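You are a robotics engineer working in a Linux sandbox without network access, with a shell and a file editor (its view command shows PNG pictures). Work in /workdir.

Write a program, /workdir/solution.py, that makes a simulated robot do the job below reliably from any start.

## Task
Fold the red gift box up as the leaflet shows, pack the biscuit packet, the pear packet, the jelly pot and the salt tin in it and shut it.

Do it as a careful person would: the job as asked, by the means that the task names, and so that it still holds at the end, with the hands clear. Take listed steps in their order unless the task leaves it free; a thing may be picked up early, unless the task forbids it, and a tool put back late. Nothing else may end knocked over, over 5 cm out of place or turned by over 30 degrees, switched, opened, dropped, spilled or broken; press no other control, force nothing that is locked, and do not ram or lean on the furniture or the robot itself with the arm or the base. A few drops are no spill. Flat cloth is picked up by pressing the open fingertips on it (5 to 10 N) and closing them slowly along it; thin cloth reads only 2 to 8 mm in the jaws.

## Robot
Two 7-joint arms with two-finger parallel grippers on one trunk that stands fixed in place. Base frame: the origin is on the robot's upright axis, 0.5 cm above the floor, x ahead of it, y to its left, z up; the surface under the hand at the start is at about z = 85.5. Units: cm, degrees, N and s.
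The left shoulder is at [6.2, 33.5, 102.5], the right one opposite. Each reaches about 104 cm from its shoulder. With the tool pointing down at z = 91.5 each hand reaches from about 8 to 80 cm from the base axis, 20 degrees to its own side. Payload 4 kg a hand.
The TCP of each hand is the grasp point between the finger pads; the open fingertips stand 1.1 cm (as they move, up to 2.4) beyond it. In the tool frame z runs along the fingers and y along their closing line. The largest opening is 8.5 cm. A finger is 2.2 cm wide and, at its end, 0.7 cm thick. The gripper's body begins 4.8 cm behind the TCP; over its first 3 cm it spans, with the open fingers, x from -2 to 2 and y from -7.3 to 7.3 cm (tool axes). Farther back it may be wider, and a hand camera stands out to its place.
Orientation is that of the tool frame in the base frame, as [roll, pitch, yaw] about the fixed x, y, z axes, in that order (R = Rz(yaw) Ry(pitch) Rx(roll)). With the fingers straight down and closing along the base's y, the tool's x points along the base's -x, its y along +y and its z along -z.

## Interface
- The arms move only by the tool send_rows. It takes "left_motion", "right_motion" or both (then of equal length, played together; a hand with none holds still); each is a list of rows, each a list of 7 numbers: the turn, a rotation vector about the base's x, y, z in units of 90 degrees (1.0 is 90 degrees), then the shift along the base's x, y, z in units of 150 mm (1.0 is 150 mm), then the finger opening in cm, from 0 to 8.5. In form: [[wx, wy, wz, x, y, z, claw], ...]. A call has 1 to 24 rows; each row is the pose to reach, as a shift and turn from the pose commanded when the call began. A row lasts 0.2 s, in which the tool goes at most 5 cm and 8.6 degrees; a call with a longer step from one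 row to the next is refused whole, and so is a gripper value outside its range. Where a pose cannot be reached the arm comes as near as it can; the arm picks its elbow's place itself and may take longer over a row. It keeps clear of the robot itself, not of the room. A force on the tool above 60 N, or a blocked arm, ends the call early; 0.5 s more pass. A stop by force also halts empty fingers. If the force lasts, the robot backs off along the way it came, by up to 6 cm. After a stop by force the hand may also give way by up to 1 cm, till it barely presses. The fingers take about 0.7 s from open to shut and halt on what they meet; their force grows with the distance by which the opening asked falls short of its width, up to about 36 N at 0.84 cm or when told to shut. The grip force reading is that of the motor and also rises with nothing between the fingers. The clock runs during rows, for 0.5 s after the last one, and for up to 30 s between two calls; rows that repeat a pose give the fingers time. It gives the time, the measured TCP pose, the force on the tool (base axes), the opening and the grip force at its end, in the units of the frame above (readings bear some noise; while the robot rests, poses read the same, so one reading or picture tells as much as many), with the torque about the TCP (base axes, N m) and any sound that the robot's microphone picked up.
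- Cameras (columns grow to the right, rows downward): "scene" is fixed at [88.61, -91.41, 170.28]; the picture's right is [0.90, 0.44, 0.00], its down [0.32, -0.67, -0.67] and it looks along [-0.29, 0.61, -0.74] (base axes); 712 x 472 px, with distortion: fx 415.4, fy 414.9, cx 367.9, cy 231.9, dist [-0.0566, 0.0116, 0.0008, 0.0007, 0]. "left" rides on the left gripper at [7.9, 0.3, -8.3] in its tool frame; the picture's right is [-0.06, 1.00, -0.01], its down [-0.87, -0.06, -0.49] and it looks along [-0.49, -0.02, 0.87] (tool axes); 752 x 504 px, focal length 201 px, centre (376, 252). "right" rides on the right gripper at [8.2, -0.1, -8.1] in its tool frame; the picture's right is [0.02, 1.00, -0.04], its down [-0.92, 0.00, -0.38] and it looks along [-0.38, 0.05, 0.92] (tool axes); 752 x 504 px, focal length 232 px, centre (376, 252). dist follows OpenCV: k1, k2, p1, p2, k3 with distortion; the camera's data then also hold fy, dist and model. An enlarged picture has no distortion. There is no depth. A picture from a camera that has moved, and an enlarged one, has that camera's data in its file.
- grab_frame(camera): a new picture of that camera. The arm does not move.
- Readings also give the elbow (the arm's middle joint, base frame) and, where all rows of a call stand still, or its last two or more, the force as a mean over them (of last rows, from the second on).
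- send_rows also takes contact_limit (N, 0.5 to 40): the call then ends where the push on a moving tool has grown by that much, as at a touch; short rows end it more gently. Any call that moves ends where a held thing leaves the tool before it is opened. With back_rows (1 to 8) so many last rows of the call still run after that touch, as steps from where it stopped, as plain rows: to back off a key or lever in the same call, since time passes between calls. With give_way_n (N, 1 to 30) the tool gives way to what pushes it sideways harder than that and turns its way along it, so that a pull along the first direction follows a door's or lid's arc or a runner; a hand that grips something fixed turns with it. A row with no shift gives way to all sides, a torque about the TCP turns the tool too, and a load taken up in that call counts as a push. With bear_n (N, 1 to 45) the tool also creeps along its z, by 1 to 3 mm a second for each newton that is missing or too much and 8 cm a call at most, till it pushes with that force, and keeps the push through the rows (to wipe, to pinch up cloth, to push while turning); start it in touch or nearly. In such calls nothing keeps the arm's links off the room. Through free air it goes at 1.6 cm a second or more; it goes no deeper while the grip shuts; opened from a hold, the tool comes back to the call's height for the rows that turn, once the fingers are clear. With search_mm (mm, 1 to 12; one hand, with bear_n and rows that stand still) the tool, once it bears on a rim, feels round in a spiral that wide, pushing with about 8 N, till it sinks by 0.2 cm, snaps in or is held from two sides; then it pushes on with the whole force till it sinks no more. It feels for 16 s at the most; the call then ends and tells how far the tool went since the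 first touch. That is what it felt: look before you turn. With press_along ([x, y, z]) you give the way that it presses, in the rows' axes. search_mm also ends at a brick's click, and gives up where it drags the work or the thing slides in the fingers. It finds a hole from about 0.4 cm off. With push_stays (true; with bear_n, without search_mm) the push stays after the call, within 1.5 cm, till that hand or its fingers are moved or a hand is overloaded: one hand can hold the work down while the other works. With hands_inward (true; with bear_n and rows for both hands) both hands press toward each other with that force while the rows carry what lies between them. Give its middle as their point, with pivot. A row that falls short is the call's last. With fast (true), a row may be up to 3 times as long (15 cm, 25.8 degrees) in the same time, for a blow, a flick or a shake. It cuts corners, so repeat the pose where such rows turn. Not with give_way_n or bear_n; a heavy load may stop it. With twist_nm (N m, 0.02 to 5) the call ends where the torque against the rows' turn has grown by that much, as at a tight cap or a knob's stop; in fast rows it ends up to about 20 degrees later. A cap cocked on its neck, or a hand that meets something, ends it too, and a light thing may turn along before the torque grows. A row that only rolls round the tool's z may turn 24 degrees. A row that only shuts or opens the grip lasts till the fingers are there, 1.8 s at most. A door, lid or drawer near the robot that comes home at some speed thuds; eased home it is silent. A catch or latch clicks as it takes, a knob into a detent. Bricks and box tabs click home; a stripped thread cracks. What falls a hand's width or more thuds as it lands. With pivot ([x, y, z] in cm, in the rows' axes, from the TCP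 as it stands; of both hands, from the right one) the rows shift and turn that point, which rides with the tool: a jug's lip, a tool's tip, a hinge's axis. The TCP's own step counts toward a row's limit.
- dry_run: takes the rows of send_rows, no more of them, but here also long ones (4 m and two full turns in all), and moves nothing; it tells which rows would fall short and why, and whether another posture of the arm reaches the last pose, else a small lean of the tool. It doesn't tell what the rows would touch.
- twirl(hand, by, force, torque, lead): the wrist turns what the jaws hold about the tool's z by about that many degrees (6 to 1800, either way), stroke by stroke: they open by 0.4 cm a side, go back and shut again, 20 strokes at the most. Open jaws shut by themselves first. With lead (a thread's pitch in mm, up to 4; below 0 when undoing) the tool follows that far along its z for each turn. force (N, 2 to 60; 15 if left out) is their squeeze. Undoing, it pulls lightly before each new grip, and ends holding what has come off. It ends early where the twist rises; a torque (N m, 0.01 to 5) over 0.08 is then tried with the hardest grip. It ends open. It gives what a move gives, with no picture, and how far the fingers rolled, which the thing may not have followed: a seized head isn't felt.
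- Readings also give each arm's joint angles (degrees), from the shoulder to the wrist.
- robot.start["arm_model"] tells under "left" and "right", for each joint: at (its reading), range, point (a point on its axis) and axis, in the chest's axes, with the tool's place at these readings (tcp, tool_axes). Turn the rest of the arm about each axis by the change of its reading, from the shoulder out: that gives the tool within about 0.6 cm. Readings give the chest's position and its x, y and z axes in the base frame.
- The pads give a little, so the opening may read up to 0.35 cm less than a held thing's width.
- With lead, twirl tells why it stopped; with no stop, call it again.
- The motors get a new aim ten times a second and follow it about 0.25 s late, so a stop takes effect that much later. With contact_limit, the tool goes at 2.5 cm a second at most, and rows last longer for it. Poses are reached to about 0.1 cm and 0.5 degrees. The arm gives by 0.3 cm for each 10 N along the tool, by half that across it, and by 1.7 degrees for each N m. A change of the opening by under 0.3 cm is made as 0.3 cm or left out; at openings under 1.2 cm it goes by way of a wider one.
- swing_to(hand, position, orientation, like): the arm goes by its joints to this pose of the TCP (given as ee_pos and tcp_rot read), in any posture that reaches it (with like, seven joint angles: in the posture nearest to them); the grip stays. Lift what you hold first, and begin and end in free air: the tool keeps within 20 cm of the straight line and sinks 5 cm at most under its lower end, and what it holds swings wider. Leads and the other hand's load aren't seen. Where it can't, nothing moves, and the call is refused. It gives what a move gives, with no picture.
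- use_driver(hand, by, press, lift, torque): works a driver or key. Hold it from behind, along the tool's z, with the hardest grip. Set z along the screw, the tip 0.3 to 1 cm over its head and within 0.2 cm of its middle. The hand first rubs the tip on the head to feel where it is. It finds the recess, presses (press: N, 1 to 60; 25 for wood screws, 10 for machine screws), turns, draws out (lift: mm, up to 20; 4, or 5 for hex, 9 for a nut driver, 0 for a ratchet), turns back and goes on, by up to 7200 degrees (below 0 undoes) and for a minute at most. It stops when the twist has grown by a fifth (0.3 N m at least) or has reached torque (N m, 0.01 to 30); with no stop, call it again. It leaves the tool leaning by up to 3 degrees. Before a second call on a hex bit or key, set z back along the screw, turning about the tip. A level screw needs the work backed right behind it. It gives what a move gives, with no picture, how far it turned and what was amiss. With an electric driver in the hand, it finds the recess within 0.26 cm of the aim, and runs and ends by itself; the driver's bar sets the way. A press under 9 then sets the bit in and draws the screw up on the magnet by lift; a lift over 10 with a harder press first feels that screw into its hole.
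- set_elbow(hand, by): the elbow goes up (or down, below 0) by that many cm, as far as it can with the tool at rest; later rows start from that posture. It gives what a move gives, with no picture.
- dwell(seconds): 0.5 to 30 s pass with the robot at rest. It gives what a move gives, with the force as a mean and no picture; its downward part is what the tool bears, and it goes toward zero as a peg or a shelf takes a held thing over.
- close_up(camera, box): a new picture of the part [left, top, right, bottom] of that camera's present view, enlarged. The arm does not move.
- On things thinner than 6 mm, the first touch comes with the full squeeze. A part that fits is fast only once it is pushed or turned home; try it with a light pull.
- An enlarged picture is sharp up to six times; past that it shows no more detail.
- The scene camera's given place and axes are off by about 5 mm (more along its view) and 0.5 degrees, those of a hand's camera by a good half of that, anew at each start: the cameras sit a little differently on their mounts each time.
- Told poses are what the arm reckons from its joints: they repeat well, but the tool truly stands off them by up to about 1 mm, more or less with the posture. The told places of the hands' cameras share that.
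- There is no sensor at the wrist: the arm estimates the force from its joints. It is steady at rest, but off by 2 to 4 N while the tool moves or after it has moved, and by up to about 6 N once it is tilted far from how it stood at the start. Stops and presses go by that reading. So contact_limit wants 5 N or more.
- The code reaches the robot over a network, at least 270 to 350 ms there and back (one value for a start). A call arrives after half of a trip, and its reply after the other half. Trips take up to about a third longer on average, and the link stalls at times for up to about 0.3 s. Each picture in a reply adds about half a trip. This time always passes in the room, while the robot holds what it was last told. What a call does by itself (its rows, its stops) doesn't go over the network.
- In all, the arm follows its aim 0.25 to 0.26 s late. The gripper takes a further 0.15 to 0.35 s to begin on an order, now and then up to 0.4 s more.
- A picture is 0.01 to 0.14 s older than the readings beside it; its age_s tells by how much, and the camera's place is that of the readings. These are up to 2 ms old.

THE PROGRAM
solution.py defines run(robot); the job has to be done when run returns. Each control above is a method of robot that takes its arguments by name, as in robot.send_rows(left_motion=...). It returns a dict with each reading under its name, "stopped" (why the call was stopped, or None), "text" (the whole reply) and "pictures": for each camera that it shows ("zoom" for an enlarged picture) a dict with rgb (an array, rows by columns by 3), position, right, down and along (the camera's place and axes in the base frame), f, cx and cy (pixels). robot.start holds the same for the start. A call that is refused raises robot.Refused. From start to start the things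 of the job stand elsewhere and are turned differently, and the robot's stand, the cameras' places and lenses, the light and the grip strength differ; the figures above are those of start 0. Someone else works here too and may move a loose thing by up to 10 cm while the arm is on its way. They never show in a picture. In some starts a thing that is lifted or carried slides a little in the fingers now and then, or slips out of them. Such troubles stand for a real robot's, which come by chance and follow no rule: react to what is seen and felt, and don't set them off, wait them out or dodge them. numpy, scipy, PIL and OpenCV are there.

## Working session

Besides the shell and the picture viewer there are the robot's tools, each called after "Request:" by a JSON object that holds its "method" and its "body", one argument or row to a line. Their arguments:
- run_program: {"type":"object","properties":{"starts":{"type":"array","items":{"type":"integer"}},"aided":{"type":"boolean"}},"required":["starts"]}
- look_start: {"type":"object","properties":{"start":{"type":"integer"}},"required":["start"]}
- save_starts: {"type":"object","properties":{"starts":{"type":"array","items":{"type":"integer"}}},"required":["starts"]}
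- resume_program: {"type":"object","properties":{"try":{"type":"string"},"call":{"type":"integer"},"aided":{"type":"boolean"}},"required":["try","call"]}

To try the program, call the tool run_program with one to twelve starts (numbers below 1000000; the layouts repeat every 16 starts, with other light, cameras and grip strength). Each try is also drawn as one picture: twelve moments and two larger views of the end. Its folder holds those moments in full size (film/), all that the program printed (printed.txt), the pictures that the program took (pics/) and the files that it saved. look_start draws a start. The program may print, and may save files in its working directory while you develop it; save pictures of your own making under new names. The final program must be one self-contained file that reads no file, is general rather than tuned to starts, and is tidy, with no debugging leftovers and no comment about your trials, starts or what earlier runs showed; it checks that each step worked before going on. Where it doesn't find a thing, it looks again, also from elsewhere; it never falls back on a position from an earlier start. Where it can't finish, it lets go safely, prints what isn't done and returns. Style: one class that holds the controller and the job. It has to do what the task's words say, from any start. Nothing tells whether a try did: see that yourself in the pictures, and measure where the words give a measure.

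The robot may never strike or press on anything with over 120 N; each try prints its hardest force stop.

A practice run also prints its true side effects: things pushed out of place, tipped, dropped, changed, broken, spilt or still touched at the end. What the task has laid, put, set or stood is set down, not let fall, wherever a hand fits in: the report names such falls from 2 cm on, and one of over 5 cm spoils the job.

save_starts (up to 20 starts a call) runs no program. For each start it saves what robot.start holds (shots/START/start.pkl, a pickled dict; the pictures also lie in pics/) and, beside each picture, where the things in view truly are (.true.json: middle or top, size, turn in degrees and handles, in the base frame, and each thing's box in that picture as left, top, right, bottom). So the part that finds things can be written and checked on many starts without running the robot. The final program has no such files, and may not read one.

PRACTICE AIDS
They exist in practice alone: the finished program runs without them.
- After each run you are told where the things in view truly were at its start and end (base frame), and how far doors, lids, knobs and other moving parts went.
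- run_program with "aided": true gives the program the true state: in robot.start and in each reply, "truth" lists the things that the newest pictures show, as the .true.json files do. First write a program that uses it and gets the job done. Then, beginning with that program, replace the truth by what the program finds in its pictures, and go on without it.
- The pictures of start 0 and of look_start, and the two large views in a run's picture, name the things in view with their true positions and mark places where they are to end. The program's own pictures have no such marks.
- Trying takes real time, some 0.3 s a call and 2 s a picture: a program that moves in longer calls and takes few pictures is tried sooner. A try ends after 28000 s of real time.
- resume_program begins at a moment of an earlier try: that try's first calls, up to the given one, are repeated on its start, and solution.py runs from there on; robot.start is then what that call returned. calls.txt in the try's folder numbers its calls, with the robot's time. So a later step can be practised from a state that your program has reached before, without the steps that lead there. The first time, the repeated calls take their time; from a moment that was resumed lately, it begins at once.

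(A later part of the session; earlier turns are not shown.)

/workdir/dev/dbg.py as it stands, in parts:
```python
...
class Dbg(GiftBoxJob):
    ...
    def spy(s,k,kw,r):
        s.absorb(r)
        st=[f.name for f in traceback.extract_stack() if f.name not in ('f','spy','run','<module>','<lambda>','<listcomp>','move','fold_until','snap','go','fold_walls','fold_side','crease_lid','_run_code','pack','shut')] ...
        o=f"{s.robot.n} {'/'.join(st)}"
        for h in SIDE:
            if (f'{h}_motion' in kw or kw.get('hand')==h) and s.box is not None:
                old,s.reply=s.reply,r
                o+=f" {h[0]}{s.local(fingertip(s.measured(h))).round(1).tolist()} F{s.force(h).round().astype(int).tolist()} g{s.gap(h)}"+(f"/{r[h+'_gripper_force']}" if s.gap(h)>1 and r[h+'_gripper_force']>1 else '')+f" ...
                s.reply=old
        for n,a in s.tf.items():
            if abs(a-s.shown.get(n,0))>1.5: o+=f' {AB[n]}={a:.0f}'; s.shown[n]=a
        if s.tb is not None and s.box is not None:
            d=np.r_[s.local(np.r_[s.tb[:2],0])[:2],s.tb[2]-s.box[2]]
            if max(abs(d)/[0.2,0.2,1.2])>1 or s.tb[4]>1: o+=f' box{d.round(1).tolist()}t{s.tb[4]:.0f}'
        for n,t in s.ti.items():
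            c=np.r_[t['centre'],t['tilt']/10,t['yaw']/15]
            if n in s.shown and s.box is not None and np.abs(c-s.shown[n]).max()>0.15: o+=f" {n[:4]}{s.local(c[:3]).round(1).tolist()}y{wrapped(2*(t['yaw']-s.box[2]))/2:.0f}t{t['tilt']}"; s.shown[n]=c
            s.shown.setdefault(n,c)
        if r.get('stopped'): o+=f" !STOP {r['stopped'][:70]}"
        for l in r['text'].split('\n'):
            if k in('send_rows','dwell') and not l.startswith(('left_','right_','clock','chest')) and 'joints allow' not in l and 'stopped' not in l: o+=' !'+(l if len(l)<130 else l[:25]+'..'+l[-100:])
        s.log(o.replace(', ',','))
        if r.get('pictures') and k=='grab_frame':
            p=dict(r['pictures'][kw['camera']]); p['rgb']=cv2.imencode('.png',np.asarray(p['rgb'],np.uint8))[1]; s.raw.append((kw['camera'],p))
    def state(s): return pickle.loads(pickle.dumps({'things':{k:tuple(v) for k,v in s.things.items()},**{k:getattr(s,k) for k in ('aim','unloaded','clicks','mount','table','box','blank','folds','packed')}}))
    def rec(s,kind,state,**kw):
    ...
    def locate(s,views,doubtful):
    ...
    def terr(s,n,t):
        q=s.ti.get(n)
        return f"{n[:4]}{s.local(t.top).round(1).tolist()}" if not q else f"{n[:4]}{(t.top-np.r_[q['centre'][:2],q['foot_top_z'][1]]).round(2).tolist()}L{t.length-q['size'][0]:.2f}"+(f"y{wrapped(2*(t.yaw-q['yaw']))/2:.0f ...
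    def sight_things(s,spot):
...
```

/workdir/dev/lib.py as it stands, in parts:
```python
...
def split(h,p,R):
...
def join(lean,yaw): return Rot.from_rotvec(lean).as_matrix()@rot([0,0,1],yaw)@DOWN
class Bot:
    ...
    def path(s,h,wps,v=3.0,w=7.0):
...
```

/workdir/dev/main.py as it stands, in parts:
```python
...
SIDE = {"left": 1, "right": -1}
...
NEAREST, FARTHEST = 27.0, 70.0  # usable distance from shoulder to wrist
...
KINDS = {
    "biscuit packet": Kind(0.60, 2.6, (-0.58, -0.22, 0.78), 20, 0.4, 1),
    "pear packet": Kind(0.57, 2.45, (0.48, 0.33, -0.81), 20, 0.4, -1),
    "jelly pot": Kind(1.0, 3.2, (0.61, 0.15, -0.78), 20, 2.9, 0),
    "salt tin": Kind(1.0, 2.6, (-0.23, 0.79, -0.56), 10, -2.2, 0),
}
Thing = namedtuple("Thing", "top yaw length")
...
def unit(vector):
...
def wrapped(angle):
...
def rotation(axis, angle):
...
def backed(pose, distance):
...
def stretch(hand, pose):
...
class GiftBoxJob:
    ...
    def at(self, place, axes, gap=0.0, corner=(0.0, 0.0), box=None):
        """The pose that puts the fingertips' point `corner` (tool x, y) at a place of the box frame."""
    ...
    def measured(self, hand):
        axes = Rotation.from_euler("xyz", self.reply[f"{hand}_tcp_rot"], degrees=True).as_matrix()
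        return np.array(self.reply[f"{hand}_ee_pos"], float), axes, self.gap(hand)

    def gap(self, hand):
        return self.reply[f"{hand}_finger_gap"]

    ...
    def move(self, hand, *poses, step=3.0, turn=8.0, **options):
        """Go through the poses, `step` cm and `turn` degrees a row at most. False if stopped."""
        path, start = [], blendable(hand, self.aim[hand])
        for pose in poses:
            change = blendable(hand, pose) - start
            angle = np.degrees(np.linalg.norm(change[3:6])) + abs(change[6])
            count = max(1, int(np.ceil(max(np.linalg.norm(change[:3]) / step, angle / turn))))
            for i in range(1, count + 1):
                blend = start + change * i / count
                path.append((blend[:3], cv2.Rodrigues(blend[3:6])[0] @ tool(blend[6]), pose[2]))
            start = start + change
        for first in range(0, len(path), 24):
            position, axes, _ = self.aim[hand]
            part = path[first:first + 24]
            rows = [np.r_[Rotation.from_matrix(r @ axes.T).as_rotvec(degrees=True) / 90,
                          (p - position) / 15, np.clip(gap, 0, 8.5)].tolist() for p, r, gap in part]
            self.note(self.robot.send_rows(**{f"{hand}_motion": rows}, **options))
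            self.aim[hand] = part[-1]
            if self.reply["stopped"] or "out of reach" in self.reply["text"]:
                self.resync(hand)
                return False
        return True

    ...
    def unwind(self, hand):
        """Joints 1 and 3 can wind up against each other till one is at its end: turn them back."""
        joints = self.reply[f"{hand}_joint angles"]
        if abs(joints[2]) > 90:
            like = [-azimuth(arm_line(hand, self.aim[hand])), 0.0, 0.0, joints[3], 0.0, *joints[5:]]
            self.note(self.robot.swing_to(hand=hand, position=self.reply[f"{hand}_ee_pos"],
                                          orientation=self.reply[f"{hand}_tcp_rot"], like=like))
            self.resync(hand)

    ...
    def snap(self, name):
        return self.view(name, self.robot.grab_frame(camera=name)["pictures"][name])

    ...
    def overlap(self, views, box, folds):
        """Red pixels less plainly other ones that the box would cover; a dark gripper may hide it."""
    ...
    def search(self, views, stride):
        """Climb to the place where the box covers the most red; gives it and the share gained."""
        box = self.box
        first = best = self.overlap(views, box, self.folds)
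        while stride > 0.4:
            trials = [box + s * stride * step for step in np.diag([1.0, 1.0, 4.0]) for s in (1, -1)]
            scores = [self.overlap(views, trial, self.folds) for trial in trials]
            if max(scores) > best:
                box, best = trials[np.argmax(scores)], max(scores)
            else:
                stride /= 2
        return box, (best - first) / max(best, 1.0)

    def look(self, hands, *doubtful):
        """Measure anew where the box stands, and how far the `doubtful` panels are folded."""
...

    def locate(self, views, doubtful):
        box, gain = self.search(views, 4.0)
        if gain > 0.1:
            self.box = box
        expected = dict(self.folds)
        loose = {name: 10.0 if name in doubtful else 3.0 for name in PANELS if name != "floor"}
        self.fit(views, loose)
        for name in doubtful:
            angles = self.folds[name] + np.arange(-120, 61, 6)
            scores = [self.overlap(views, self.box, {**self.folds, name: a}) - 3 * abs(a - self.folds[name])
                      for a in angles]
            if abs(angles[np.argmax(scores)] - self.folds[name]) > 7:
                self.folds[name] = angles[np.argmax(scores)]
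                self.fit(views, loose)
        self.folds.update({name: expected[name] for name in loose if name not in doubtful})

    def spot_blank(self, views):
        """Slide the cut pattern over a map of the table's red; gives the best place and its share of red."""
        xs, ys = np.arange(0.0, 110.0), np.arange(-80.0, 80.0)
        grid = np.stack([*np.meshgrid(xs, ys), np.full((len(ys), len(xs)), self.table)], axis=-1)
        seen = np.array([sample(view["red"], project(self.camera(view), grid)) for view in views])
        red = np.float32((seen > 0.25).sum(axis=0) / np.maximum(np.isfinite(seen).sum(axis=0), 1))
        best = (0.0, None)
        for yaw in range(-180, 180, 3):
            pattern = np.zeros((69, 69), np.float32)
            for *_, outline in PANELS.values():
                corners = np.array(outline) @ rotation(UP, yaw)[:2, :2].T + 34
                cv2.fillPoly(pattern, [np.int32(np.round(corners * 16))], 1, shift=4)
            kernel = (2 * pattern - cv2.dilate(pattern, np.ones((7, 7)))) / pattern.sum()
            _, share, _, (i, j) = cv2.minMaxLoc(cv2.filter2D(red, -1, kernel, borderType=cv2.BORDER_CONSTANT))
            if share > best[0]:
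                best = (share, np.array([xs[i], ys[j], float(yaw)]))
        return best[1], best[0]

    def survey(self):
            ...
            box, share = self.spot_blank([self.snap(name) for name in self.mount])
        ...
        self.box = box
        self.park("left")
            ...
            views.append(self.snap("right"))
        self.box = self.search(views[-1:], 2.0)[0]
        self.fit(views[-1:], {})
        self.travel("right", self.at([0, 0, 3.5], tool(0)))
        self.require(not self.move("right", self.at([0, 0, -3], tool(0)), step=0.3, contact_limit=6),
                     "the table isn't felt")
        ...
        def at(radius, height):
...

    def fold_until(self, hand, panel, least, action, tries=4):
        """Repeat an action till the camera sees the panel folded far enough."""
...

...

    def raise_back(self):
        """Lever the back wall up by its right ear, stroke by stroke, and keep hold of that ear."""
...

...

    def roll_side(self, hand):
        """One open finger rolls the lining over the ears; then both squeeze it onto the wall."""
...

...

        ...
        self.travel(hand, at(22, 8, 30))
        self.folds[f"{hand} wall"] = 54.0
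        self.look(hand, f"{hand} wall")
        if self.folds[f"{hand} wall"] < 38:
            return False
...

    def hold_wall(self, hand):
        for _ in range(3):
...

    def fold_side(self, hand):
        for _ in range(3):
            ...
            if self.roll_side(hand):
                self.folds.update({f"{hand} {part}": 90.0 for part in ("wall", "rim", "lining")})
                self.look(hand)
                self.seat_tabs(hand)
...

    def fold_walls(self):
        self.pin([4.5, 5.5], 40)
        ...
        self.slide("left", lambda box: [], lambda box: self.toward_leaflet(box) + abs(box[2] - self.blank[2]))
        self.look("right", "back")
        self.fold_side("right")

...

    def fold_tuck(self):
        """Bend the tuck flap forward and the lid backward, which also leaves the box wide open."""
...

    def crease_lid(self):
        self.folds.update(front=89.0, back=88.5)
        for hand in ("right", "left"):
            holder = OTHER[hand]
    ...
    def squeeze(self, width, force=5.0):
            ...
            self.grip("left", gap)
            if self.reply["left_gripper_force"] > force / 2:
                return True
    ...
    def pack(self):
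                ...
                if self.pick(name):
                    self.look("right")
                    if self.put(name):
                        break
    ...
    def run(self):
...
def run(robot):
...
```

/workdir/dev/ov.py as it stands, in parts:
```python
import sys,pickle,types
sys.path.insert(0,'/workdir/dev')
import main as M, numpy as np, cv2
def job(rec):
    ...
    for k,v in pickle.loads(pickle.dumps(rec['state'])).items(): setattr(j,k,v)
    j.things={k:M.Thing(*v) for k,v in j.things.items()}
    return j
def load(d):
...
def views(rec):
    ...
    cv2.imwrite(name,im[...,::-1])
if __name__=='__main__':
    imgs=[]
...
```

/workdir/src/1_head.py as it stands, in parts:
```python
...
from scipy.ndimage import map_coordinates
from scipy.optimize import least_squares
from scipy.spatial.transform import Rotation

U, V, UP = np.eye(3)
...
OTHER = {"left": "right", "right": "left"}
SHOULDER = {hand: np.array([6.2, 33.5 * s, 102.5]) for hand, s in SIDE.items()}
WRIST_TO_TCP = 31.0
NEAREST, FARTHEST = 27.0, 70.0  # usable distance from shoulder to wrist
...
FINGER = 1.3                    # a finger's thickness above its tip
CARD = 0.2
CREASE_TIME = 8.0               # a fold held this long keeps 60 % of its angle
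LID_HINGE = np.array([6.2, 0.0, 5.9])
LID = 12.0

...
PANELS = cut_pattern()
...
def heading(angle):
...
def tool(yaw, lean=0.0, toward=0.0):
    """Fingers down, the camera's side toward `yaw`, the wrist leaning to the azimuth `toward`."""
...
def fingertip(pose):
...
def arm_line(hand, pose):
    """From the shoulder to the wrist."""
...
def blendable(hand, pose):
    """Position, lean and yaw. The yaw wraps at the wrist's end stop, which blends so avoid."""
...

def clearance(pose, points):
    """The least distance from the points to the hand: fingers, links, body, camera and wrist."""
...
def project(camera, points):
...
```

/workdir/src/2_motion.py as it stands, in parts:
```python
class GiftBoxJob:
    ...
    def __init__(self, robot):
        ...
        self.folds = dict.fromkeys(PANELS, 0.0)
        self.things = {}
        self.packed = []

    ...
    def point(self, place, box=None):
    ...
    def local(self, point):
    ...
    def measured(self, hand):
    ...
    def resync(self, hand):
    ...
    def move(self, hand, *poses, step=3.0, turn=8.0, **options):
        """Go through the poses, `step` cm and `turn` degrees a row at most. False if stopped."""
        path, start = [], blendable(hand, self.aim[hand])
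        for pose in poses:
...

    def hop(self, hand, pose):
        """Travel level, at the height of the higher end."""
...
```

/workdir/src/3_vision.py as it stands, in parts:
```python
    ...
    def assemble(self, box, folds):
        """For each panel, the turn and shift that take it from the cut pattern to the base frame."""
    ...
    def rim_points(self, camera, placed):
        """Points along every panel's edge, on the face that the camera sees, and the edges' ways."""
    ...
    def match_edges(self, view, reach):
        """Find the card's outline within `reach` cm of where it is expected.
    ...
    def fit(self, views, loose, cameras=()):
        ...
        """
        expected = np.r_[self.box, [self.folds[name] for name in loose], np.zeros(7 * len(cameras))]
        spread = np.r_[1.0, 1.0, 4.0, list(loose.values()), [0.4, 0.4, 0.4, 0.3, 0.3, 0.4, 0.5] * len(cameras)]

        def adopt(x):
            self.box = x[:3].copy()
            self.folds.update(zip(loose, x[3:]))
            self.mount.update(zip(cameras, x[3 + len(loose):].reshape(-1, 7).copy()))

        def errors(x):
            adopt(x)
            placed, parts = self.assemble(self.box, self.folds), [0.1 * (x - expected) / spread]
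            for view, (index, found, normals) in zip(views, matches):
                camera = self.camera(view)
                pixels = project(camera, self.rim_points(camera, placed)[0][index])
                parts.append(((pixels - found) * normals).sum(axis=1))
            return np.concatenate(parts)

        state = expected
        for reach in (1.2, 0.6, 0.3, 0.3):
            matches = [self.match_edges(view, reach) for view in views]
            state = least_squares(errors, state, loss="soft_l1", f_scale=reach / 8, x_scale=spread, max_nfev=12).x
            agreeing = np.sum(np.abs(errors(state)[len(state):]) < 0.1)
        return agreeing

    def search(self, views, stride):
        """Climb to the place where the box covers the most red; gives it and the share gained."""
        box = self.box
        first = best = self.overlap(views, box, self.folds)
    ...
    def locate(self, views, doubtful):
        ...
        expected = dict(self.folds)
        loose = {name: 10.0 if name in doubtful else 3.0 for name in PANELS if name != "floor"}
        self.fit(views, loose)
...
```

View /workdir/pics/m.png

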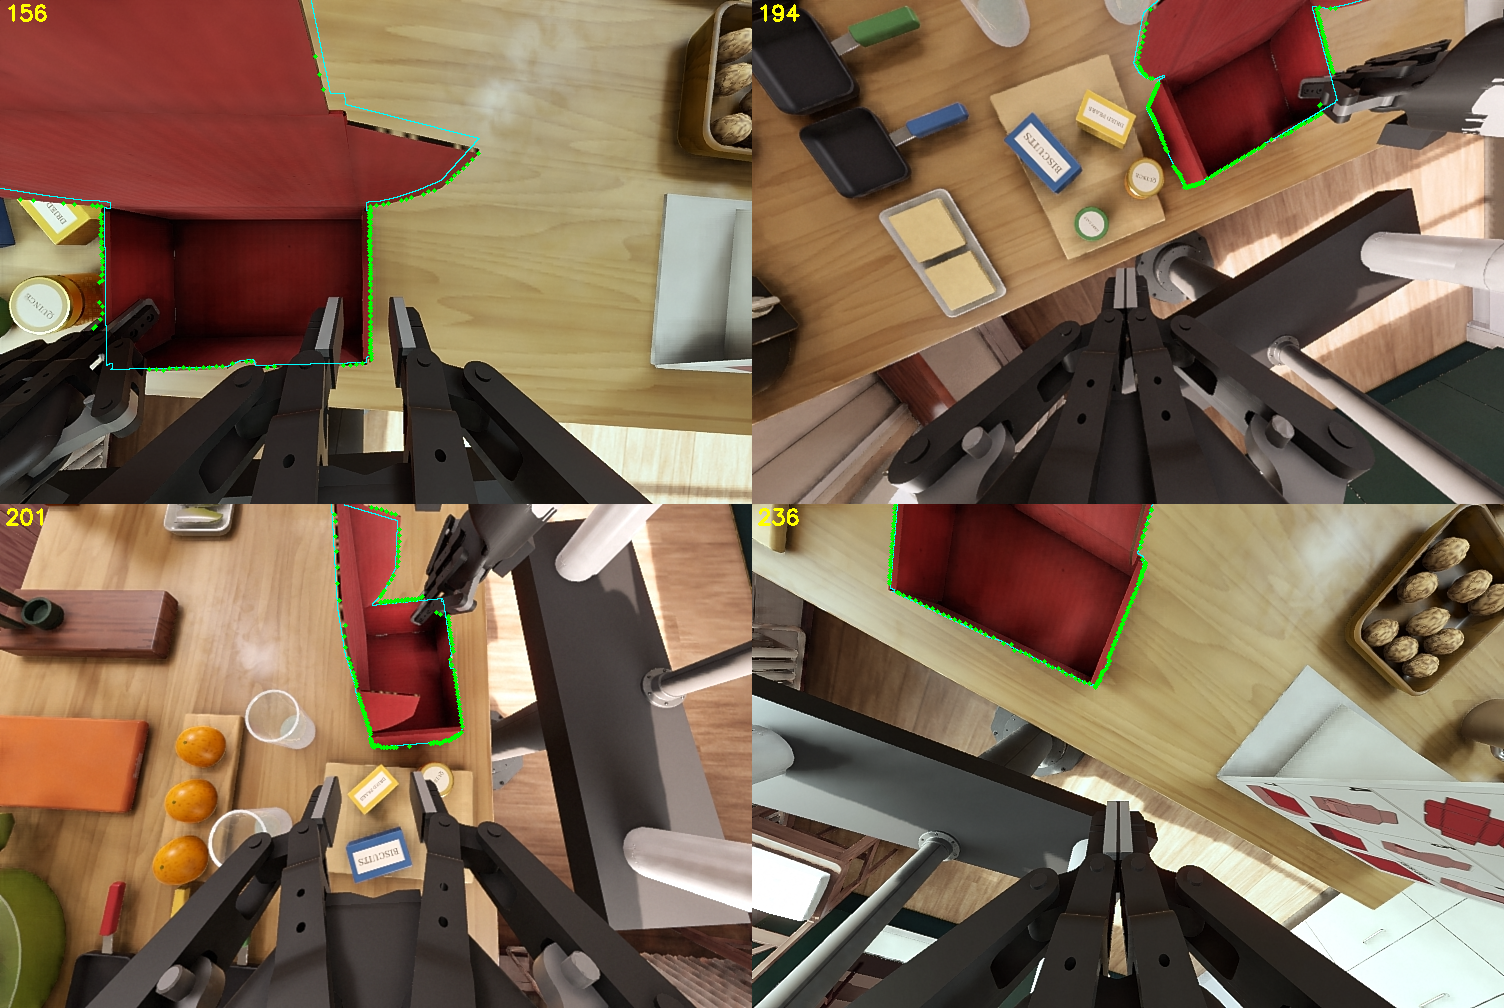

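```bash
cd /workdir && python3 - <<'EOF'
p='src/3_vision.py'; s=open(p).read()
a=s.index("        expected = np.r_[self.box"); b=s.index("    def search(")
s=s[:a]+'''        expected = np.r_[self.box, [self.folds[name] for name in loose], np.zeros(7 * len(cameras))]
        spread = np.r_[0.6, 0.6, 2.5, list(loose.values()), [0.3, 0.3, 0.3, 0.25, 0.25, 0.35, 0.4] * len(cameras)]

        def errors(change):
            state = expected + change * spread
            self.box = state[:3]
            self.folds.update(zip(loose, state[3:]))
            self.mount.update(zip(cameras, state[3 + len(loose):].reshape(-1, 7)))
            placed, parts = self.assemble(self.box, self.folds), []
            for view, (index, found, normals) in zip(views, matches):
                camera = self.camera(view)
                pixels = project(camera, self.rim_points(camera, placed)[0][index])
                parts.append(((pixels - found) * normals).sum(axis=1))
            return np.concatenate(parts)

        change, identity = np.zeros(len(spread)), np.eye(len(spread))
        for reach in (1.2, 0.8, 0.5, 0.3, 0.3):
            matches = [self.match_edges(view, reach) for view in views]
            base, start = errors(change), change
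            slopes = np.column_stack([(errors(change + 1e-3 * step) - base) / 1e-3 for step in identity])
            for _ in range(6):
                weighted = slopes.T / EDGE_NOISE ** 2 / (1 + (4 * (base + slopes @ (change - start)) / reach) ** 2)
                change = np.linalg.solve(weighted @ slopes + identity, weighted @ (slopes @ start - base))
            agreeing = np.sum(np.abs(errors(change)) < 0.1)
        return agreeing

'''+s[b:]
s=s.replace('''loose = {name: 10.0 if name in doubtful else 3.0 for name in PANELS if name != "floor"}''','''loose = {name: 8.0 if name in doubtful else LOOSE for name in PANELS if name not in self.locked}''')
open(p,'w').write(s)
p='src/1_head.py'; s=open(p).read()
s=s.replace("from scipy.optimize import least_squares\n","").replace("CARD = 0.2\n","CARD = 0.2\nEDGE_NOISE = 0.25\nLOOSE = 2.0\n")
open(p,'w').write(s)
p='src/2_motion.py'; s=open(p).read()
s=s.replace("        self.things = {}\n","        self.locked = {\"floor\"}\n        self.things = {}\n")
open(p,'w').write(s)
p='dev/dbg.py'; s=open(p).read()
s=s.replace("'folds','packed')","'folds','packed','locked')").replace("'_run_code',","'_run_code','_run_module_as_main','fn',")
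open(p,'w').write(s)
p='dev/ov.py'; s=open(p).read()
s=s.replace("    j.things={k:M","""    if not hasattr(j,'locked'):
        j.locked={'floor'}
        for h in ('left','right'):
            if j.folds[h+' lining']>80: j.locked|={'front','back'}|{f'{h} {k}' for k in ('wall','rim','lining','front ear','back ear')}; j.folds.update(front=89.,back=88.5)
    j.things={k:M""")
open(p,'w').write(s)
EOF
./build; cat > dev/t_loc.py <<'EOF'
from ov import *
import time
R=[(d,r) for d in sys.argv[1].split(',') for r in load(d) if r['kind']=='locate']
V=[views(r) for d,r in R]
for M.EDGE_NOISE,M.LOOSE in eval(sys.argv[2]):
    E=[]; t=time.time(); rng=np.random.default_rng(0)
    for (d,r),vs in zip(R,V):
        j=job(r); j.box=r['tb'][:3]+rng.normal(size=3)*[0.3,0.3,1]; j.folds['left wing']=min(90,j.folds['left wing'])
        j.locate(vs,[n for n in r['doubtful'] if n not in j.locked]); E.append(np.r_[j.local(np.r_[r['tb'][:2],0])[:2],r['tb'][2]-j.box[2]])
        if len(sys.argv)>3: print(d,r['n'],''.join(v['name'][0] for v in vs),E[-1].round(2),[(n,round(j.folds[n]),r['tf'].get(n)) for n in r['doubtful']])
    E=np.array(E); print(M.EDGE_NOISE,M.LOOSE,'mean',E.mean(0).round(2),'sd',E.std(0).round(2),'max',abs(E).max(0).round(2),round((time.time()-t)/len(R),2))
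EOF
cd dev; python3 t_loc.py 040_,042_ '[(0.15,2),(0.25,2),(0.4,2),(0.25,1)]'; python3 t_loc.py 042_ '[(0.25,2)]' v
```

```text
0.15 2 mean [0.08 0.02 0.07] sd [0.29 0.19 1.77] max [ 1.62  0.97 10.65] 0.1
0.25 2 mean [0.08 0.02 0.06] sd [0.29 0.19 1.77] max [ 1.6   0.98 10.67] 0.1
0.4 2 mean [0.08 0.02 0.13] sd [0.31 0.18 1.92] max [ 1.54  0.9  10.43] 0.11
0.25 1 mean [0.11 0.02 0.03] sd [0.3  0.19 1.76] max [ 1.58  0.99 10.43] 0.1
042_ 23 lr [0.08 0.05 0.64] []
042_ 32 r [0.04 0.09 0.49] [('front', 91, 91.0)]
042_ 38 r [ 0.14  0.   -0.21] [('right front ear', 90, 89.8)]
042_ 46 r [ 0.02  0.07 -0.04] [('right back ear', 90, 90.5)]
042_ 53 lr [ 0.04  0.13 -0.12] []
042_ 63 lr [ 0.03 -0.01  0.59] [('back', 29, 28.2)]
042_ 72 l [0.31 0.23 0.79] [('back', 91, 91.8)]
042_ 78 l [ 0.35 -0.01  0.98] [('left front ear', 90, 89.2)]
042_ 85 l [ 0.16 -0.03  0.85] [('left back ear', 90, 97.3)]
042_ 97 l [-0.32 -0.31 -2.37] [('left wall', 50, 89.4)]
042_ 108 l [ 0.2  -0.11  0.89] []
042_ 123 l [ 0.29 -0.07  0.62] []
042_ 134 r [ 0.18  0.06 -0.37] [('back', 88, 87.9)]
042_ 145 r [ 0.02 -0.07 -0.62] [('right wall', 50, 89.7)]
042_ 156 r [ 0.22  0.18 -0.41] []
042_ 174 r [0.11 0.22 0.42] [('lid', -2, 0.2)]
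042_ 181 r [-0.96 -0.15  6.01] [('right wing', 90, 88.4)]
042_ 183 r [ 0.16  0.14 -0.24] []
042_ 194 l [0.21 0.19 0.65] [('lid', 2, 0.3)]
042_ 201 l [ 0.17 -0.12  0.61] [('left wing', 91, 89.3)]
042_ 207 l [ 0.13 -0.1   1.04] [('lid', 2, 0.8), ('tuck', 0, 0.5)]
042_ 216 l [0.12 0.05 0.99] [('lid', -24, -24.4), ('tuck', 62, 61.0)]
042_ 236 r [0.02 0.13 0.03] []
0.25 2 mean [0.07 0.02 0.49] sd [0.26 0.13 1.39] max [0.96 0.31 6.01] 0.1
```

```bash
cd /workdir && python3 - <<'EOF'
import json,glob,numpy as np,sys
sys.path.insert(0,'dev'); import main as M
for s in (0,3):
    T={}
    for f in glob.glob(f'shots/{s}/pics/*.true.json'):
        d=json.load(open(f)); d=d if isinstance(d,list) else d.get('things',d)
        for t in d: T[t['name'],str(t.get('centre'))]=t
    b=[t for t in T.values() if t['name']=='red gift box'][0]; R=M.rotation(M.UP,b['yaw']+90)
    print([(t['name'],(R.T@(np.array(t['centre'])-b['centre'])).round().astype(int).tolist(),t.get('size')) for t in T.values() if 'centre' in t and not t['name'].startswith('red') and np.linalg.norm(np.array(t['centre'])-b['centre'])<60])
EOF
grep -n "leaf" dev/*.py summ.py | head
```

```text
[('biscuit packet', [7, 37, 2], [7.9, 4.8, 2.5]), ('pear packet', [7, 28, 2], [6.5, 3.7, 2.3]), ('jelly pot', [-2, 27, 3], [4.8, 4.8, 3.4]), ('salt tin', [-3, 36, 2], [4.5, 4.5, 2.5])]
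[('biscuit packet', [-24, 35, 2], [7.6, 4.6, 2.7]), ('pear packet', [-32, 33, 2], [7.3, 4.2, 2.5]), ('jelly pot', [-25, 25, 3], [4.7, 4.7, 3.1]), ('salt tin', [-20, 28, 2], [4.8, 4.8, 2.6])]
dev/main.py:768:    def toward_leaflet(self, box):
dev/main.py:804:        self.slide("left", lambda box: [], lambda box: self.toward_leaflet(box) + abs(box[2] - self.blank[2]))
dev/main.py:867:            self.slide(holder, needs, self.toward_leaflet)
dev/main.py:1054:            return max(0, 16 - min(spans)) ** 2 + 0.3 * self.toward_leaflet(box) ** 0.5
```

```bash
cd /workdir && python3 - <<'EOF'
p='src/3_vision.py'; s=open(p).read()
a=s.index("    def locate("); b=s.index("    def spot_blank(")
s=s[:a]+'''    def locate(self, views, doubtful):
        expected = dict(self.folds)
        loose = {name: 8.0 if name in doubtful else 2.0 for name in PANELS if name not in self.locked}

        def attempt(box, **folds):
            self.box, self.folds = box, {**expected, **folds}
            agreeing = self.fit(views, loose)
            return agreeing, self.box, {name: self.folds[name] for name in doubtful}

        first = self.box
        agreeing, box, folds = best = attempt(first)
        rivals = [(1.15 * agreeing + 5, box, folds)]
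        for name in doubtful:
            angle = max(expected[name] + np.arange(-120, 61, 6),
                        key=lambda a: self.overlap(views, first, {**expected, name: a}) - 3 * abs(a - expected[name]))
            if abs(angle - folds[name]) > 7:
                rivals.append(attempt(first, **{name: angle}))
        if not self.unloaded:
            self.box, self.folds = first, expected
            rivals.append(attempt(self.search(views, 4.0)))
        _, self.box, folds = max(rivals, key=lambda rival: rival[0])
        self.folds = {**expected, **folds}

'''.replace("agreeing, box, folds = best = attempt","agreeing, box, folds = attempt")+s[b:]
s=s.replace('''"""Climb to the place where the box covers the most red; gives it and the share gained."""''','''"""Climb to the place where the box covers the most red."""''')
s=s.replace("        first = best = self.overlap(views, box, self.folds)","        best = self.overlap(views, box, self.folds)")
s=s.replace("        return box, (best - first) / max(best, 1.0)","        return box")
s=s.replace("self.search(views[-1:], 2.0)[0]","self.search(views[-1:], 2.0)")
open(p,'w').write(s)
p='src/1_head.py'; s=open(p).read()
s=s.replace("EDGE_NOISE = 0.25\nLOOSE = 2.0\n","EDGE_NOISE = 0.25               # of one outline point, allowing for errors that neighbours share\n")
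open(p,'w').write(s)
p='src/4_fold.py'; s=open(p).read()
s=s.replace('''                self.folds.update({f"{hand} {part}": 90.0 for part in ("wall", "rim", "lining")})
''','''                parts = [f"{hand} {part}" for part in ("wall", "rim", "lining", "front ear", "back ear")]
                self.folds.update(dict.fromkeys(parts, 90.0), front=89.0, back=88.5)
                self.locked.update(parts, ["front", "back"])
''')
s=s.replace('''        self.look("right", "back")
        self.fold_side("right")''','''        self.look("right")
        self.fold_side("right")''')
s=s.replace("        self.folds.update(front=89.0, back=88.5)\n        for hand in (\"right\"","        for hand in (\"right\"")
s=s.replace('''        self.folds[f"{hand} wall"] = 54.0
        self.look(hand, f"{hand} wall")
''','''        self.folds[f"{hand} wall"], held = 52.0, self.box
        self.look(hand, f"{hand} wall")
        self.box = held
''')
open(p,'w').write(s)
EOF
./build; cat > dev/mock.py <<'EOF'
import sys,pickle,json,glob,traceback
sys.path.insert(0,'/workdir/dev')
import main as M, numpy as np, cv2
from main import *
def truth(s):
    T={}
    for f in glob.glob(f'/workdir/shots/{s}/pics/*.true.json'):
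        d=json.load(open(f)); d=d if isinstance(d,list) else d.get('things',d)
        for t in d: T[t['name']]=t
    return T
class Arm:
    W=np.ones(7); PULL=0
    def __init__(s,m):
        s.q0=np.radians(m['at']); s.q=s.q0.copy(); s.lim=np.radians(m['range']); o=np.array([0,0,102.47])
        s.P=np.array(m['point'])+o; s.A=unit(m['axis']); s.t=np.array(m['tcp'])+o; s.R=np.array(m['tool_axes']).T
    def fk(s,q):
        R,t=np.eye(3),np.zeros(3); P=[];A=[]
        for p,a,d in zip(s.P,s.A,q-s.q0):
            P.append(R@p+t); A.append(R@a); r=cv2.Rodrigues(a*d)[0]; t=t+R@(p-r@p); R=R@r
        return R@s.t+t,R@s.R,np.array(P),np.array(A)
    def ik(s,p,R,n=8):
        for _ in range(n):
            t,r,P,A=s.fk(s.q); e=np.r_[(p-t)/100,cv2.Rodrigues(R@r.T)[0].ravel()*0.3]
            if np.linalg.norm(e)<3e-4: break
            J=np.r_[np.cross(A,t-P).T/100,A.T*0.3]; w=s.W.copy()
            for _ in range(2):
                dq=w*(J.T@np.linalg.solve(J*w@J.T+1e-5*np.eye(6),e)); dq*=min(1,0.2/abs(dq).max())
                hit=((s.q<=s.lim[:,0]+1e-6)&(dq<0))|((s.q>=s.lim[:,1]-1e-6)&(dq>0))
                if not hit.any(): break
                w[hit]=0
            s.q=np.clip(s.q+dq,*s.lim.T)
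        s.pts=P
        return np.linalg.norm(e)*100
def where():
    return '/'.join([f.name for f in traceback.extract_stack() if f.name not in ('where','send_rows','run','<module>','<lambda>','<listcomp>','move','fold_until','travel','fold_walls','fold_side','crease_lid','pack','shut','sim','crease','hop','grip','press','ease','<genexpr>','f')][-1:])
class Rob:
    class Refused(Exception): pass
    def __init__(s,n):
        s.start=pickle.load(open(f'/workdir/shots/{n}/start.pkl','rb')); s.r={k:v for k,v in s.start.items() if k!='pictures'}
        s.arm={h:Arm(s.start['arm_model'][h]) for h in SIDE}; s.cmd={h:(*a.fk(a.q)[:2],8.5) for h,a in s.arm.items()}; s.tr=[]; s.n=0; s.t=0
    def rep(s):
        s.n+=1; s.t+=0.9
        for h,(p,R,g) in s.cmd.items():
            s.r.update({h+'_ee_pos':p,h+'_tcp_rot':Rotation.from_matrix(R).as_euler('xyz',degrees=True),h+'_finger_gap':g,h+'_joint angles':np.degrees(s.arm[h].q),h+'_gripper_force':5,h+'_elbow':s.arm[h].fk(s.arm[h].q)[2][3]})
        return dict(s.r,stopped=None,text='',heard='click, click')
    def send_rows(s,left_motion=None,right_motion=None,**kw):
        w=where()
        for h,rows in (('left',left_motion),('right',right_motion)):
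            p,R,_=s.cmd[h]
            for r in rows or []:
                r=np.array(r); s.cmd[h]=(p+15*r[3:6],cv2.Rodrigues(r[:3]*np.pi/2)[0]@R,r[6]); e=s.arm[h].ik(*s.cmd[h][:2]); s.t+=0.2
                s.tr.append(dict(n=s.n+1,w=w,h=h,e=e,q=np.degrees(s.arm[h].q),cmd=dict(s.cmd),pts={k:getattr(a,'pts',a.P) for k,a in s.arm.items()},box=s.j.box,folds=dict(s.j.folds),t=s.t,packed=list(s.j.packed)))
        r=s.rep()
        if w=='survey' and 'contact_limit' in kw: r['stopped']='touch'
        return r
    def dwell(s,seconds): s.t+=seconds-0.5; return s.rep()
    def set_elbow(s,hand,by):
        a=s.arm[hand]
        for _ in range(150):
            t,r,P,A=a.fk(a.q); J=np.r_[np.cross(A,t-P).T/100,A.T]; nz=np.linalg.svd(J)[2][-1]; g=np.cross(A[:3],P[3]-P[:3])[:,2]@nz[:3]
            if abs(g)<0.15: break
            a.q=np.clip(a.q+0.03*np.sign(g)*nz,*a.lim.T); a.ik(*s.cmd[hand][:2])
        return s.rep()
    def swing_to(s,hand,position,orientation,like):
        s.arm[hand].q=np.radians(like); s.arm[hand].ik(*s.cmd[hand][:2],n=60); s.tr[-1]['swing']=1; return s.rep()
class MJ(GiftBoxJob):
    def __init__(s,n):
        super().__init__(Rob(n)); s.robot.j=s; s.T=truth(n); b=s.T['red gift box']; s.tb=np.r_[b['centre'][:2],wrapped(b['yaw']+90)]; s.tz=b['centre'][2]-0.1
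        s.tt={k:Thing(np.r_[s.T[k]['centre'][:2],s.T[k]['foot_top_z'][1]],s.T[k]['yaw'],s.T[k]['size'][0]) for k in KINDS}
    table=property(lambda s:s.tz,lambda s,v:None)
    def snap(s,name): s.robot.n+=1; s.robot.t+=0.5; return dict(name=name,position=np.zeros(3),axes=np.eye(3),f=1,centre=0)
    def view(s,*a): return None
    def spot_blank(s,v): return s.tb,1
    def search(s,*a): return s.box
    def fit(s,*a): return 999
    def locate(s,views,doubtful):
        if 'back' in doubtful and s.folds['back']<80: s.folds['back']-=5
    def read_labels(s,v,h): return dict(s.tt) if v is None else {}
    def sight_things(s,spot): super().sight_things(spot); return list(KINDS)
    def unmoved(s,*a): s.snap(0); return True
    def in_hand(s,*a): s.snap(0)
    def force(s,h): return np.array([-30,-30,0.])
    def gap(s,h):
        w=where(); return 0.22 if w in('raise_back','fold_tuck') else 0.65 if w in('roll_side','hold_wall') else super().gap(h)
def sim(n):
    j=MJ(n); j.run(); return j
if __name__=='__main__':
    import re
    log={int(m[1]):(m[2],np.array(eval(m[3]))) for l in open('/workdir/runs/042_start0/log.txt') if (m:=re.match(r'(\d+) (\S+) .* J(\[.*?\])',l))}
    j=sim(0); last={t['n']:t for t in j.robot.tr}
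    print(j.robot.t,j.robot.n)
    for n in (2,4,17,24,37,45,54,57,64,70,73,75,79,81,82,84,88,98,100,129,137,139,169,211):
        print(n,log.get(n),(last[n]['w'],last[n]['q'].round().astype(int)) if n in last else None)
EOF
cd dev; python3 t_loc.py 040_,042_ '[(0.25,2)]'; time python3 mock.py
```

```text
0.25 2 mean [0.14 0.04 0.19] sd [0.13 0.13 0.67] max [0.63 0.33 2.38] 0.09Traceback (most recent call last):
  File "/workdir/dev/mock.py", line 90, in <module>
    j=sim(0); last={t['n']:t for t in j.robot.tr}
  File "/workdir/dev/mock.py", line 86, in sim
    j=MJ(n); j.run(); return j
             ~~~~~^^
  File "/workdir/dev/main.py", line 1148, in run
    self.fold_walls()
    ~~~~~~~~~~~~~~~^^
  File "/workdir/dev/main.py", line 801, in fold_walls
    self.raise_back()
    ~~~~~~~~~~~~~~~^^
  File "/workdir/dev/main.py", line 681, in raise_back
    self.require(False, "the back wall doesn't come up")
    ~~~~~~~~~~~~^^^^^^^^^^^^^^^^^^^^^^^^^^^^^^^^^^^^^^^^
  File "/workdir/dev/main.py", line 564, in require
    raise RuntimeError(trouble)
RuntimeError: the back wall doesn't come up

real	0m0.439s
user	0m0.595s
sys	0m0.037s
```

```bash
cd /workdir/dev && sed -i "s/'<genexpr>','f')/'<genexpr>','f','gap','measured')/" mock.py && time python3 mock.py
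```

```text
731.900000000012 329
2 ('survey/travel', array([ 45,   9,  15,  94,   4,  67, -32])) ('survey', array([ 48,   8,  18,  95,   4,  67, -31]))
4 ('survey/travel', array([22, 28,  6, 70, -3, 83, 64])) ('survey', array([23, 27,  8, 70, -4, 83, 65]))
17 ('survey/travel', array([ 23,  36,   4,  80, -42,  59, -89])) ('survey', array([ 24,  36,   5,  80, -43,  59, -89]))
24 ('pry/travel', array([ 54,  20,  17, 100,  -6,  61, -36])) ('pry', array([ 54,  20,  18, 100,  -7,  61, -34]))
37 ('sweep_ear/crease', array([28, 20, 23, 99, -8, 63, -3])) None
45 ('raise_right_back_ear/crease', array([ 8, 34,  2, 74, -1, 72, 83])) ('let_go', array([ 24,  42,   3,  82, -46,  51, -84]))
54 ('raise_back/travel', array([ 15,  60,  20,  31, -19, 111,  -5])) ('raise_back', array([ 18,  57,  21,  47, -19,  99,  -2]))
57 ('_run_module_as_main/raise_back', array([ 46,  25,  30, 132, -12, -13, -10])) ('raise_back', array([ 32,  30,  25,  98, -15,  42,  -2]))
64 ('raise_back/travel', array([ 12,  59,   6,  32,  -9, 111, -10])) ('raise_back', array([ 18,  56,  22,  47, -19, 101,  -2]))
70 ('_run_module_as_main/raise_back', array([ 57,  27,  42, 134,   6, -14, -32])) None
73 ('sweep_ear/travel', array([ 38,  14,  -3, 110,  -4,  37, -96])) ('raise_back', array([ 22,  49,  23,  60, -18,  89,   0]))
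75 ('sweep_ear/crease', array([ 38,  29,  -2, 100,  -6,  32, -93])) ('let_go', array([ 25,  37,   0,  94, -49,  43, -80]))
79 ('_run_module_as_main/travel', array([-34,  31, -54, 115, -34,  22,  21])) ('raise_back', array([ 46,  25,  29, 134, -16, -15,  -7]))
81 ('sweep_ear/crease', array([ 27,  27,  -2, 112, -47,  13, -38])) ('sweep_ear', array([ 40,  14,  -2, 110,  -4,  37, -98]))
82 ('sweep_ear/crease', array([  68,   38,   44,   94,  -39,   39, -114])) ('sweep_ear', array([ 35,  29,  -3, 100,  -6,  31, -92]))
84 ('sweep_ear/crease', array([  9,  23, -15, 109, -40,  22, -21])) None
88 ('raise_side/travel', array([-33,  38, -44, 102, -29,  45, 115])) ('sweep_ear', array([-14,  37, -40, 100, -30,  23,  12]))
98 ('_run_module_as_main/roll_side', array([ 12,  21, -13, 111, -41,  22,  16])) ('raise_side', array([-22,  40, -36, 109, -46,  32, 129]))
100 ('_run_module_as_main/roll_side', array([ 70,  38,  38,  93, -11,  40, -36])) ('raise_side', array([ 49,  22,  34, 128, -19,  -3,  -2]))
129 ('_run_module_as_main/let_go', array([ 80,  12,  65, 128,  10,  10, -30])) ('let_go', array([ 83,  26,  51,  84,  -3,  56, -37]))
137 ('_run_module_as_main/raise_side', array([ 34,  17,   7, 129,  -4,   1, -27])) ('let_go', array([ 90,  13,  78, 123,  -8,  17, -10]))
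139 ('_run_module_as_main/raise_side', array([ 73,  24,  43, 121,   2,  15, -38])) ('slide', array([ 84,  34,  47, 106,  -6,  28, -43]))
169 ('seat_tabs/let_go', array([101,  35,  96, 106, -37,  52,   4])) None
211 ('_run_module_as_main/fold_tuck', array([  63,   56,   84,  116, -126,   82,  175])) ('fold_tuck', array([158, -49, 106,  70,  16,  68,  52]))
real	0m3.507s
user	0m3.623s
sys	0m0.088s
```

```bash
cd /workdir && python3 - <<'EOF'
p='src/2_motion.py'; s=open(p).read()
a=s.index("        path, start = [], blendable"); b=s.index("    def hop(")
s=s[:a]+'''        while poses:
            position, axes, _ = self.aim[hand]
            path = blend(hand, [self.aim[hand], *poses], step, turn)
            part, poses = path[:24], path[24:]
            rows = [np.r_[Rotation.from_matrix(r @ axes.T).as_rotvec(degrees=True) / 90,
                          (p - position) / 15, np.clip(gap, 0, 8.5)].tolist() for p, r, gap in part]
            self.note(self.robot.send_rows(**{f"{hand}_motion": rows}, **options))
            self.aim[hand] = part[-1]
            if self.reply["stopped"] or "out of reach" in self.reply["text"]:
                self.resync(hand)
            if self.reply["stopped"]:
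                return False
        return True

    def travel(self, hand, *poses):
        """Move through free air, and make up for whatever the hand is left short of the last pose."""
        self.raise_elbow(hand)
        self.move(hand, *poses, step=4.0)
        self.raise_elbow(hand)
        if np.linalg.norm(self.measured(hand)[0] - poses[-1][0]) > 0.2:
            self.resync(hand)
            self.move(hand, poses[-1])

    def raise_elbow(self, hand):
        """The elbow drifts sideways over many moves, which winds the first joints toward their ends."""
        x, y, z = line = arm_line(hand, self.aim[hand])
        span = np.linalg.norm(line)
        at_shoulder = np.arccos(min(1, (UPPER_ARM ** 2 + span ** 2 - FOREARM ** 2) / (2 * UPPER_ARM * span)))
        slanted = np.degrees(np.arctan2(z, np.hypot(x, y)) + at_shoulder) < 80
        if slanted and abs(self.reply[f"{hand}_joint angles"][2]) > 30:
            self.note(self.robot.set_elbow(hand=hand, by=30))

'''+s[b:]
open(p,'w').write(s)
p='src/1_head.py'; s=open(p).read()
s=s.replace("WRIST_TO_TCP = 31.0","UPPER_ARM, FOREARM, WRIST_TO_TCP = 42.0, 31.4, 31.0")
s=s.replace('''def clearance(''','''def blend(hand, poses, step, turn):
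    """The way on from the first pose, cut into steps of `step` cm and `turn` degrees at most."""
    path = []
    for last, pose in zip(poses, poses[1:]):
        start = blendable(hand, last)
        change = blendable(hand, pose) - start
        angle = np.degrees(np.linalg.norm(change[3:6])) + abs(change[6])
        count = 1 + int(0.999 * max(np.linalg.norm(change[:3]) / step, angle / turn))
        for mix in np.linspace(start, start + change, count + 1)[1:]:
            path.append((mix[:3], cv2.Rodrigues(mix[3:6])[0] @ tool(mix[6]), pose[2]))
    return path


def clearance(''')
open(p,'w').write(s)
EOF
./build; cat > dev/chk.py <<'EOF'
from mock import *
def handpts(pose,wrist=None):
    h=pose[2]/2; P=[]
    for lo,hi in (([-1.1,h,0],[1.1,h+1.0,3.5]),([-2,h,3.5],[2,h+2.8,7]),([-2.5,0,7],[2.5,min(7.3,h+6),11]),([0,0,9],[9.5,2.5,14]),([-5.5,0,10.4],[4.5,4.5,14.4]),([-4,0,14],[4,4,38])):
        g=np.stack(np.meshgrid(*[np.linspace(a,b,max(2,int((b-a)/3)+1)) for a,b in zip(lo,hi)]),-1).reshape(-1,3); P+=[g,g*[1,-1,1]]
    return fingertip(pose)+(np.vstack(P)*[1,1,-1])@pose[1].T
def check(n):
    j=sim(n); bad={}
    def note(k,v): bad[k]=max(bad.get(k,-1e9),v)
    ring=np.array([heading(a) for a in range(0,360,15)]); IP={}
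    for k,(top,yaw,L) in j.tt.items():
        sl=KINDS[k].slim; sh=ring if sl==1 else ring/np.abs(ring).max(1,keepdims=True)*[1,sl,0]; IP[k]=top+L/2*sh@rotation(UP,yaw).T
    for t in j.robot.tr:
        h,w,q=t['h'],t['w'],t['q']; k=f"{h[0]}:{w}"; pose=t['cmd'][h]
        if t['e']>0.3: note(k+' ERR',t['e'])
        for i,l in ((0,150),(2,120),(3,143),(4,170),(5,115),(6,170)):
            if abs(q[i])>l: note(k+f' j{i+1}',abs(q[i]))
        if t.get('swing'): note(k+' swing',1)
        hp=handpts(pose); c=clearance(t['cmd'][OTHER[h]],hp)
        if c<2: note(k+' hand',-c)
        if w not in('pick','put','squeeze'):
            left=[IP[x] for x in IP if x not in t['packed']]
            if left and (c:=clearance(pose,np.vstack(left)))<1: note(k+' item',-c)
        L=(hp-j.point([0,0,0],j.blank))@rotation(UP,j.blank[2]); L=L[L[:,2]<29]
        if len(L) and L[:,1].min()<-23: note(k+' leaf',-L[:,1].min())
    bs=[];[bs.append(x) for t in j.robot.tr if t['box'] is not None and (x:=np.r_[rotation(UP,-j.blank[2])[:2,:2]@(t['box']-j.blank)[:2],t['box'][2]-j.blank[2]].round().astype(int).tolist())!=(bs[-1] if bs else [0,0,0])]
    return f"{n} t{j.robot.t:.0f} {bs} "+'; '.join(f'{k} {v:.0f}' if abs(v)>9 else f'{k} {v:.1f}' for k,v in bad.items())
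if __name__=='__main__':
    from multiprocessing import Pool
    for r in Pool(2).map(check,eval(sys.argv[1]) if len(sys.argv)>1 else range(16)): print(r.replace(', ',','))
EOF
cd dev; OMP_NUM_THREADS=1 python3 chk.py
```

```text
multiprocessing.pool.RemoteTraceback: 
"""
Traceback (most recent call last):
  File "/workdir/dev/chk.py", line 8, in check
    j=sim(n); bad={}
  File "/workdir/dev/mock.py", line 86, in sim
    j=MJ(n); j.run(); return j
             ~~~~~^^
  File "/workdir/dev/main.py", line 1164, in run
    self.fold_walls()
    ~~~~~~~~~~~~~~~^^
  File "/workdir/dev/main.py", line 817, in fold_walls
    self.raise_back()
    ~~~~~~~~~~~~~~~^^
  File "/workdir/dev/main.py", line 697, in raise_back
    self.require(False, "the back wall doesn't come up")
    ~~~~~~~~~~~~^^^^^^^^^^^^^^^^^^^^^^^^^^^^^^^^^^^^^^^^
  File "/workdir/dev/main.py", line 580, in require
    raise RuntimeError(trouble)
RuntimeError: the back wall doesn't come up
"""

The above exception was the direct cause of the following exception:

Traceback (most recent call last):
  File "/workdir/dev/chk.py", line 30, in <module>
    for r in Pool(2).map(check,eval(sys.argv[1]) if len(sys.argv)>1 else range(16)): print(r.replace(', ',','))
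             ~~~~~~~~~~~^^^^^^^^^^^^^^^^^^^^^^^^^^^^^^^^^^^^^^^^^^^^^^^^^^^^^^^^^^^
RuntimeError: the back wall doesn't come up
```

```bash
cd /workdir/dev && python3 - <<'EOF'
from mock import *
for n in range(16):
    j=MJ(n); j.box=j.tb
    def grasp(angle, lean):
        place = np.array([6.1, -9.85, 0]) + rotation(-V, angle) @ [2.1, 0, 2.0]
        return j.at(place, tool(0, lean, 180))
    last_lean = next((a for a in range(42, 24, -1) if stretch("right", grasp(90, a)) > NEAREST), 24)
    o=[]
    for angle in (0,28,35,42):
        lean=next((a for a in range(-35,30) if stretch("right", backed(grasp(angle, a), 5)) < FARTHEST + 1), 99)
        o.append(lean)
    print(n,j.tb.round(),last_lean,o,[round(stretch('right',grasp(90,a))) for a in (42,32,24,15)])
EOF
```

```text
0 [ 51. -11.   0.] 42 [-20, -22, -23, -23] [31, 36, 41, 46]
1 [ 45. -18. -25.] 36 [-35, -35, -35, -35] [25, 29, 32, 36]
2 [ 42. -22.  -9.] 30 [-35, -35, -35, -35] [21, 26, 31, 35]
3 [ 46. -26. -37.] 33 [-35, -35, -35, -35] [24, 28, 31, 35]
4 [ 57. -30.  -2.] 42 [-12, -13, -14, -15] [34, 40, 44, 50]
5 [ 50. -20.  19.] 42 [-19, -21, -21, -22] [31, 37, 41, 46]
6 [48. -8.  4.] 42 [-21, -23, -23, -24] [31, 36, 40, 45]
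7 [52. -7.  4.] 42 [-14, -16, -16, -17] [34, 39, 44, 49]
8 [ 48. -25.  12.] 42 [-24, -26, -26, -27] [29, 34, 39, 44]
9 [ 52. -17.  -5.] 42 [-22, -24, -24, -25] [30, 35, 40, 45]
10 [ 50. -20. -32.] 42 [-35, -35, -35, -35] [29, 33, 36, 39]
11 [ 48. -30.  23.] 42 [-23, -25, -25, -26] [34, 38, 42, 46]
12 [ 46. -20.   4.] 38 [-30, -32, -32, -33] [25, 31, 35, 41]
13 [ 53. -26.  -9.] 42 [-22, -24, -25, -25] [29, 34, 39, 44]
14 [ 55. -34. -24.] 42 [-21, -23, -24, -24] [30, 35, 40, 45]
15 [58. -9.  6.] 42 [-5, -7, -7, -8] [39, 44, 48, 54]
```

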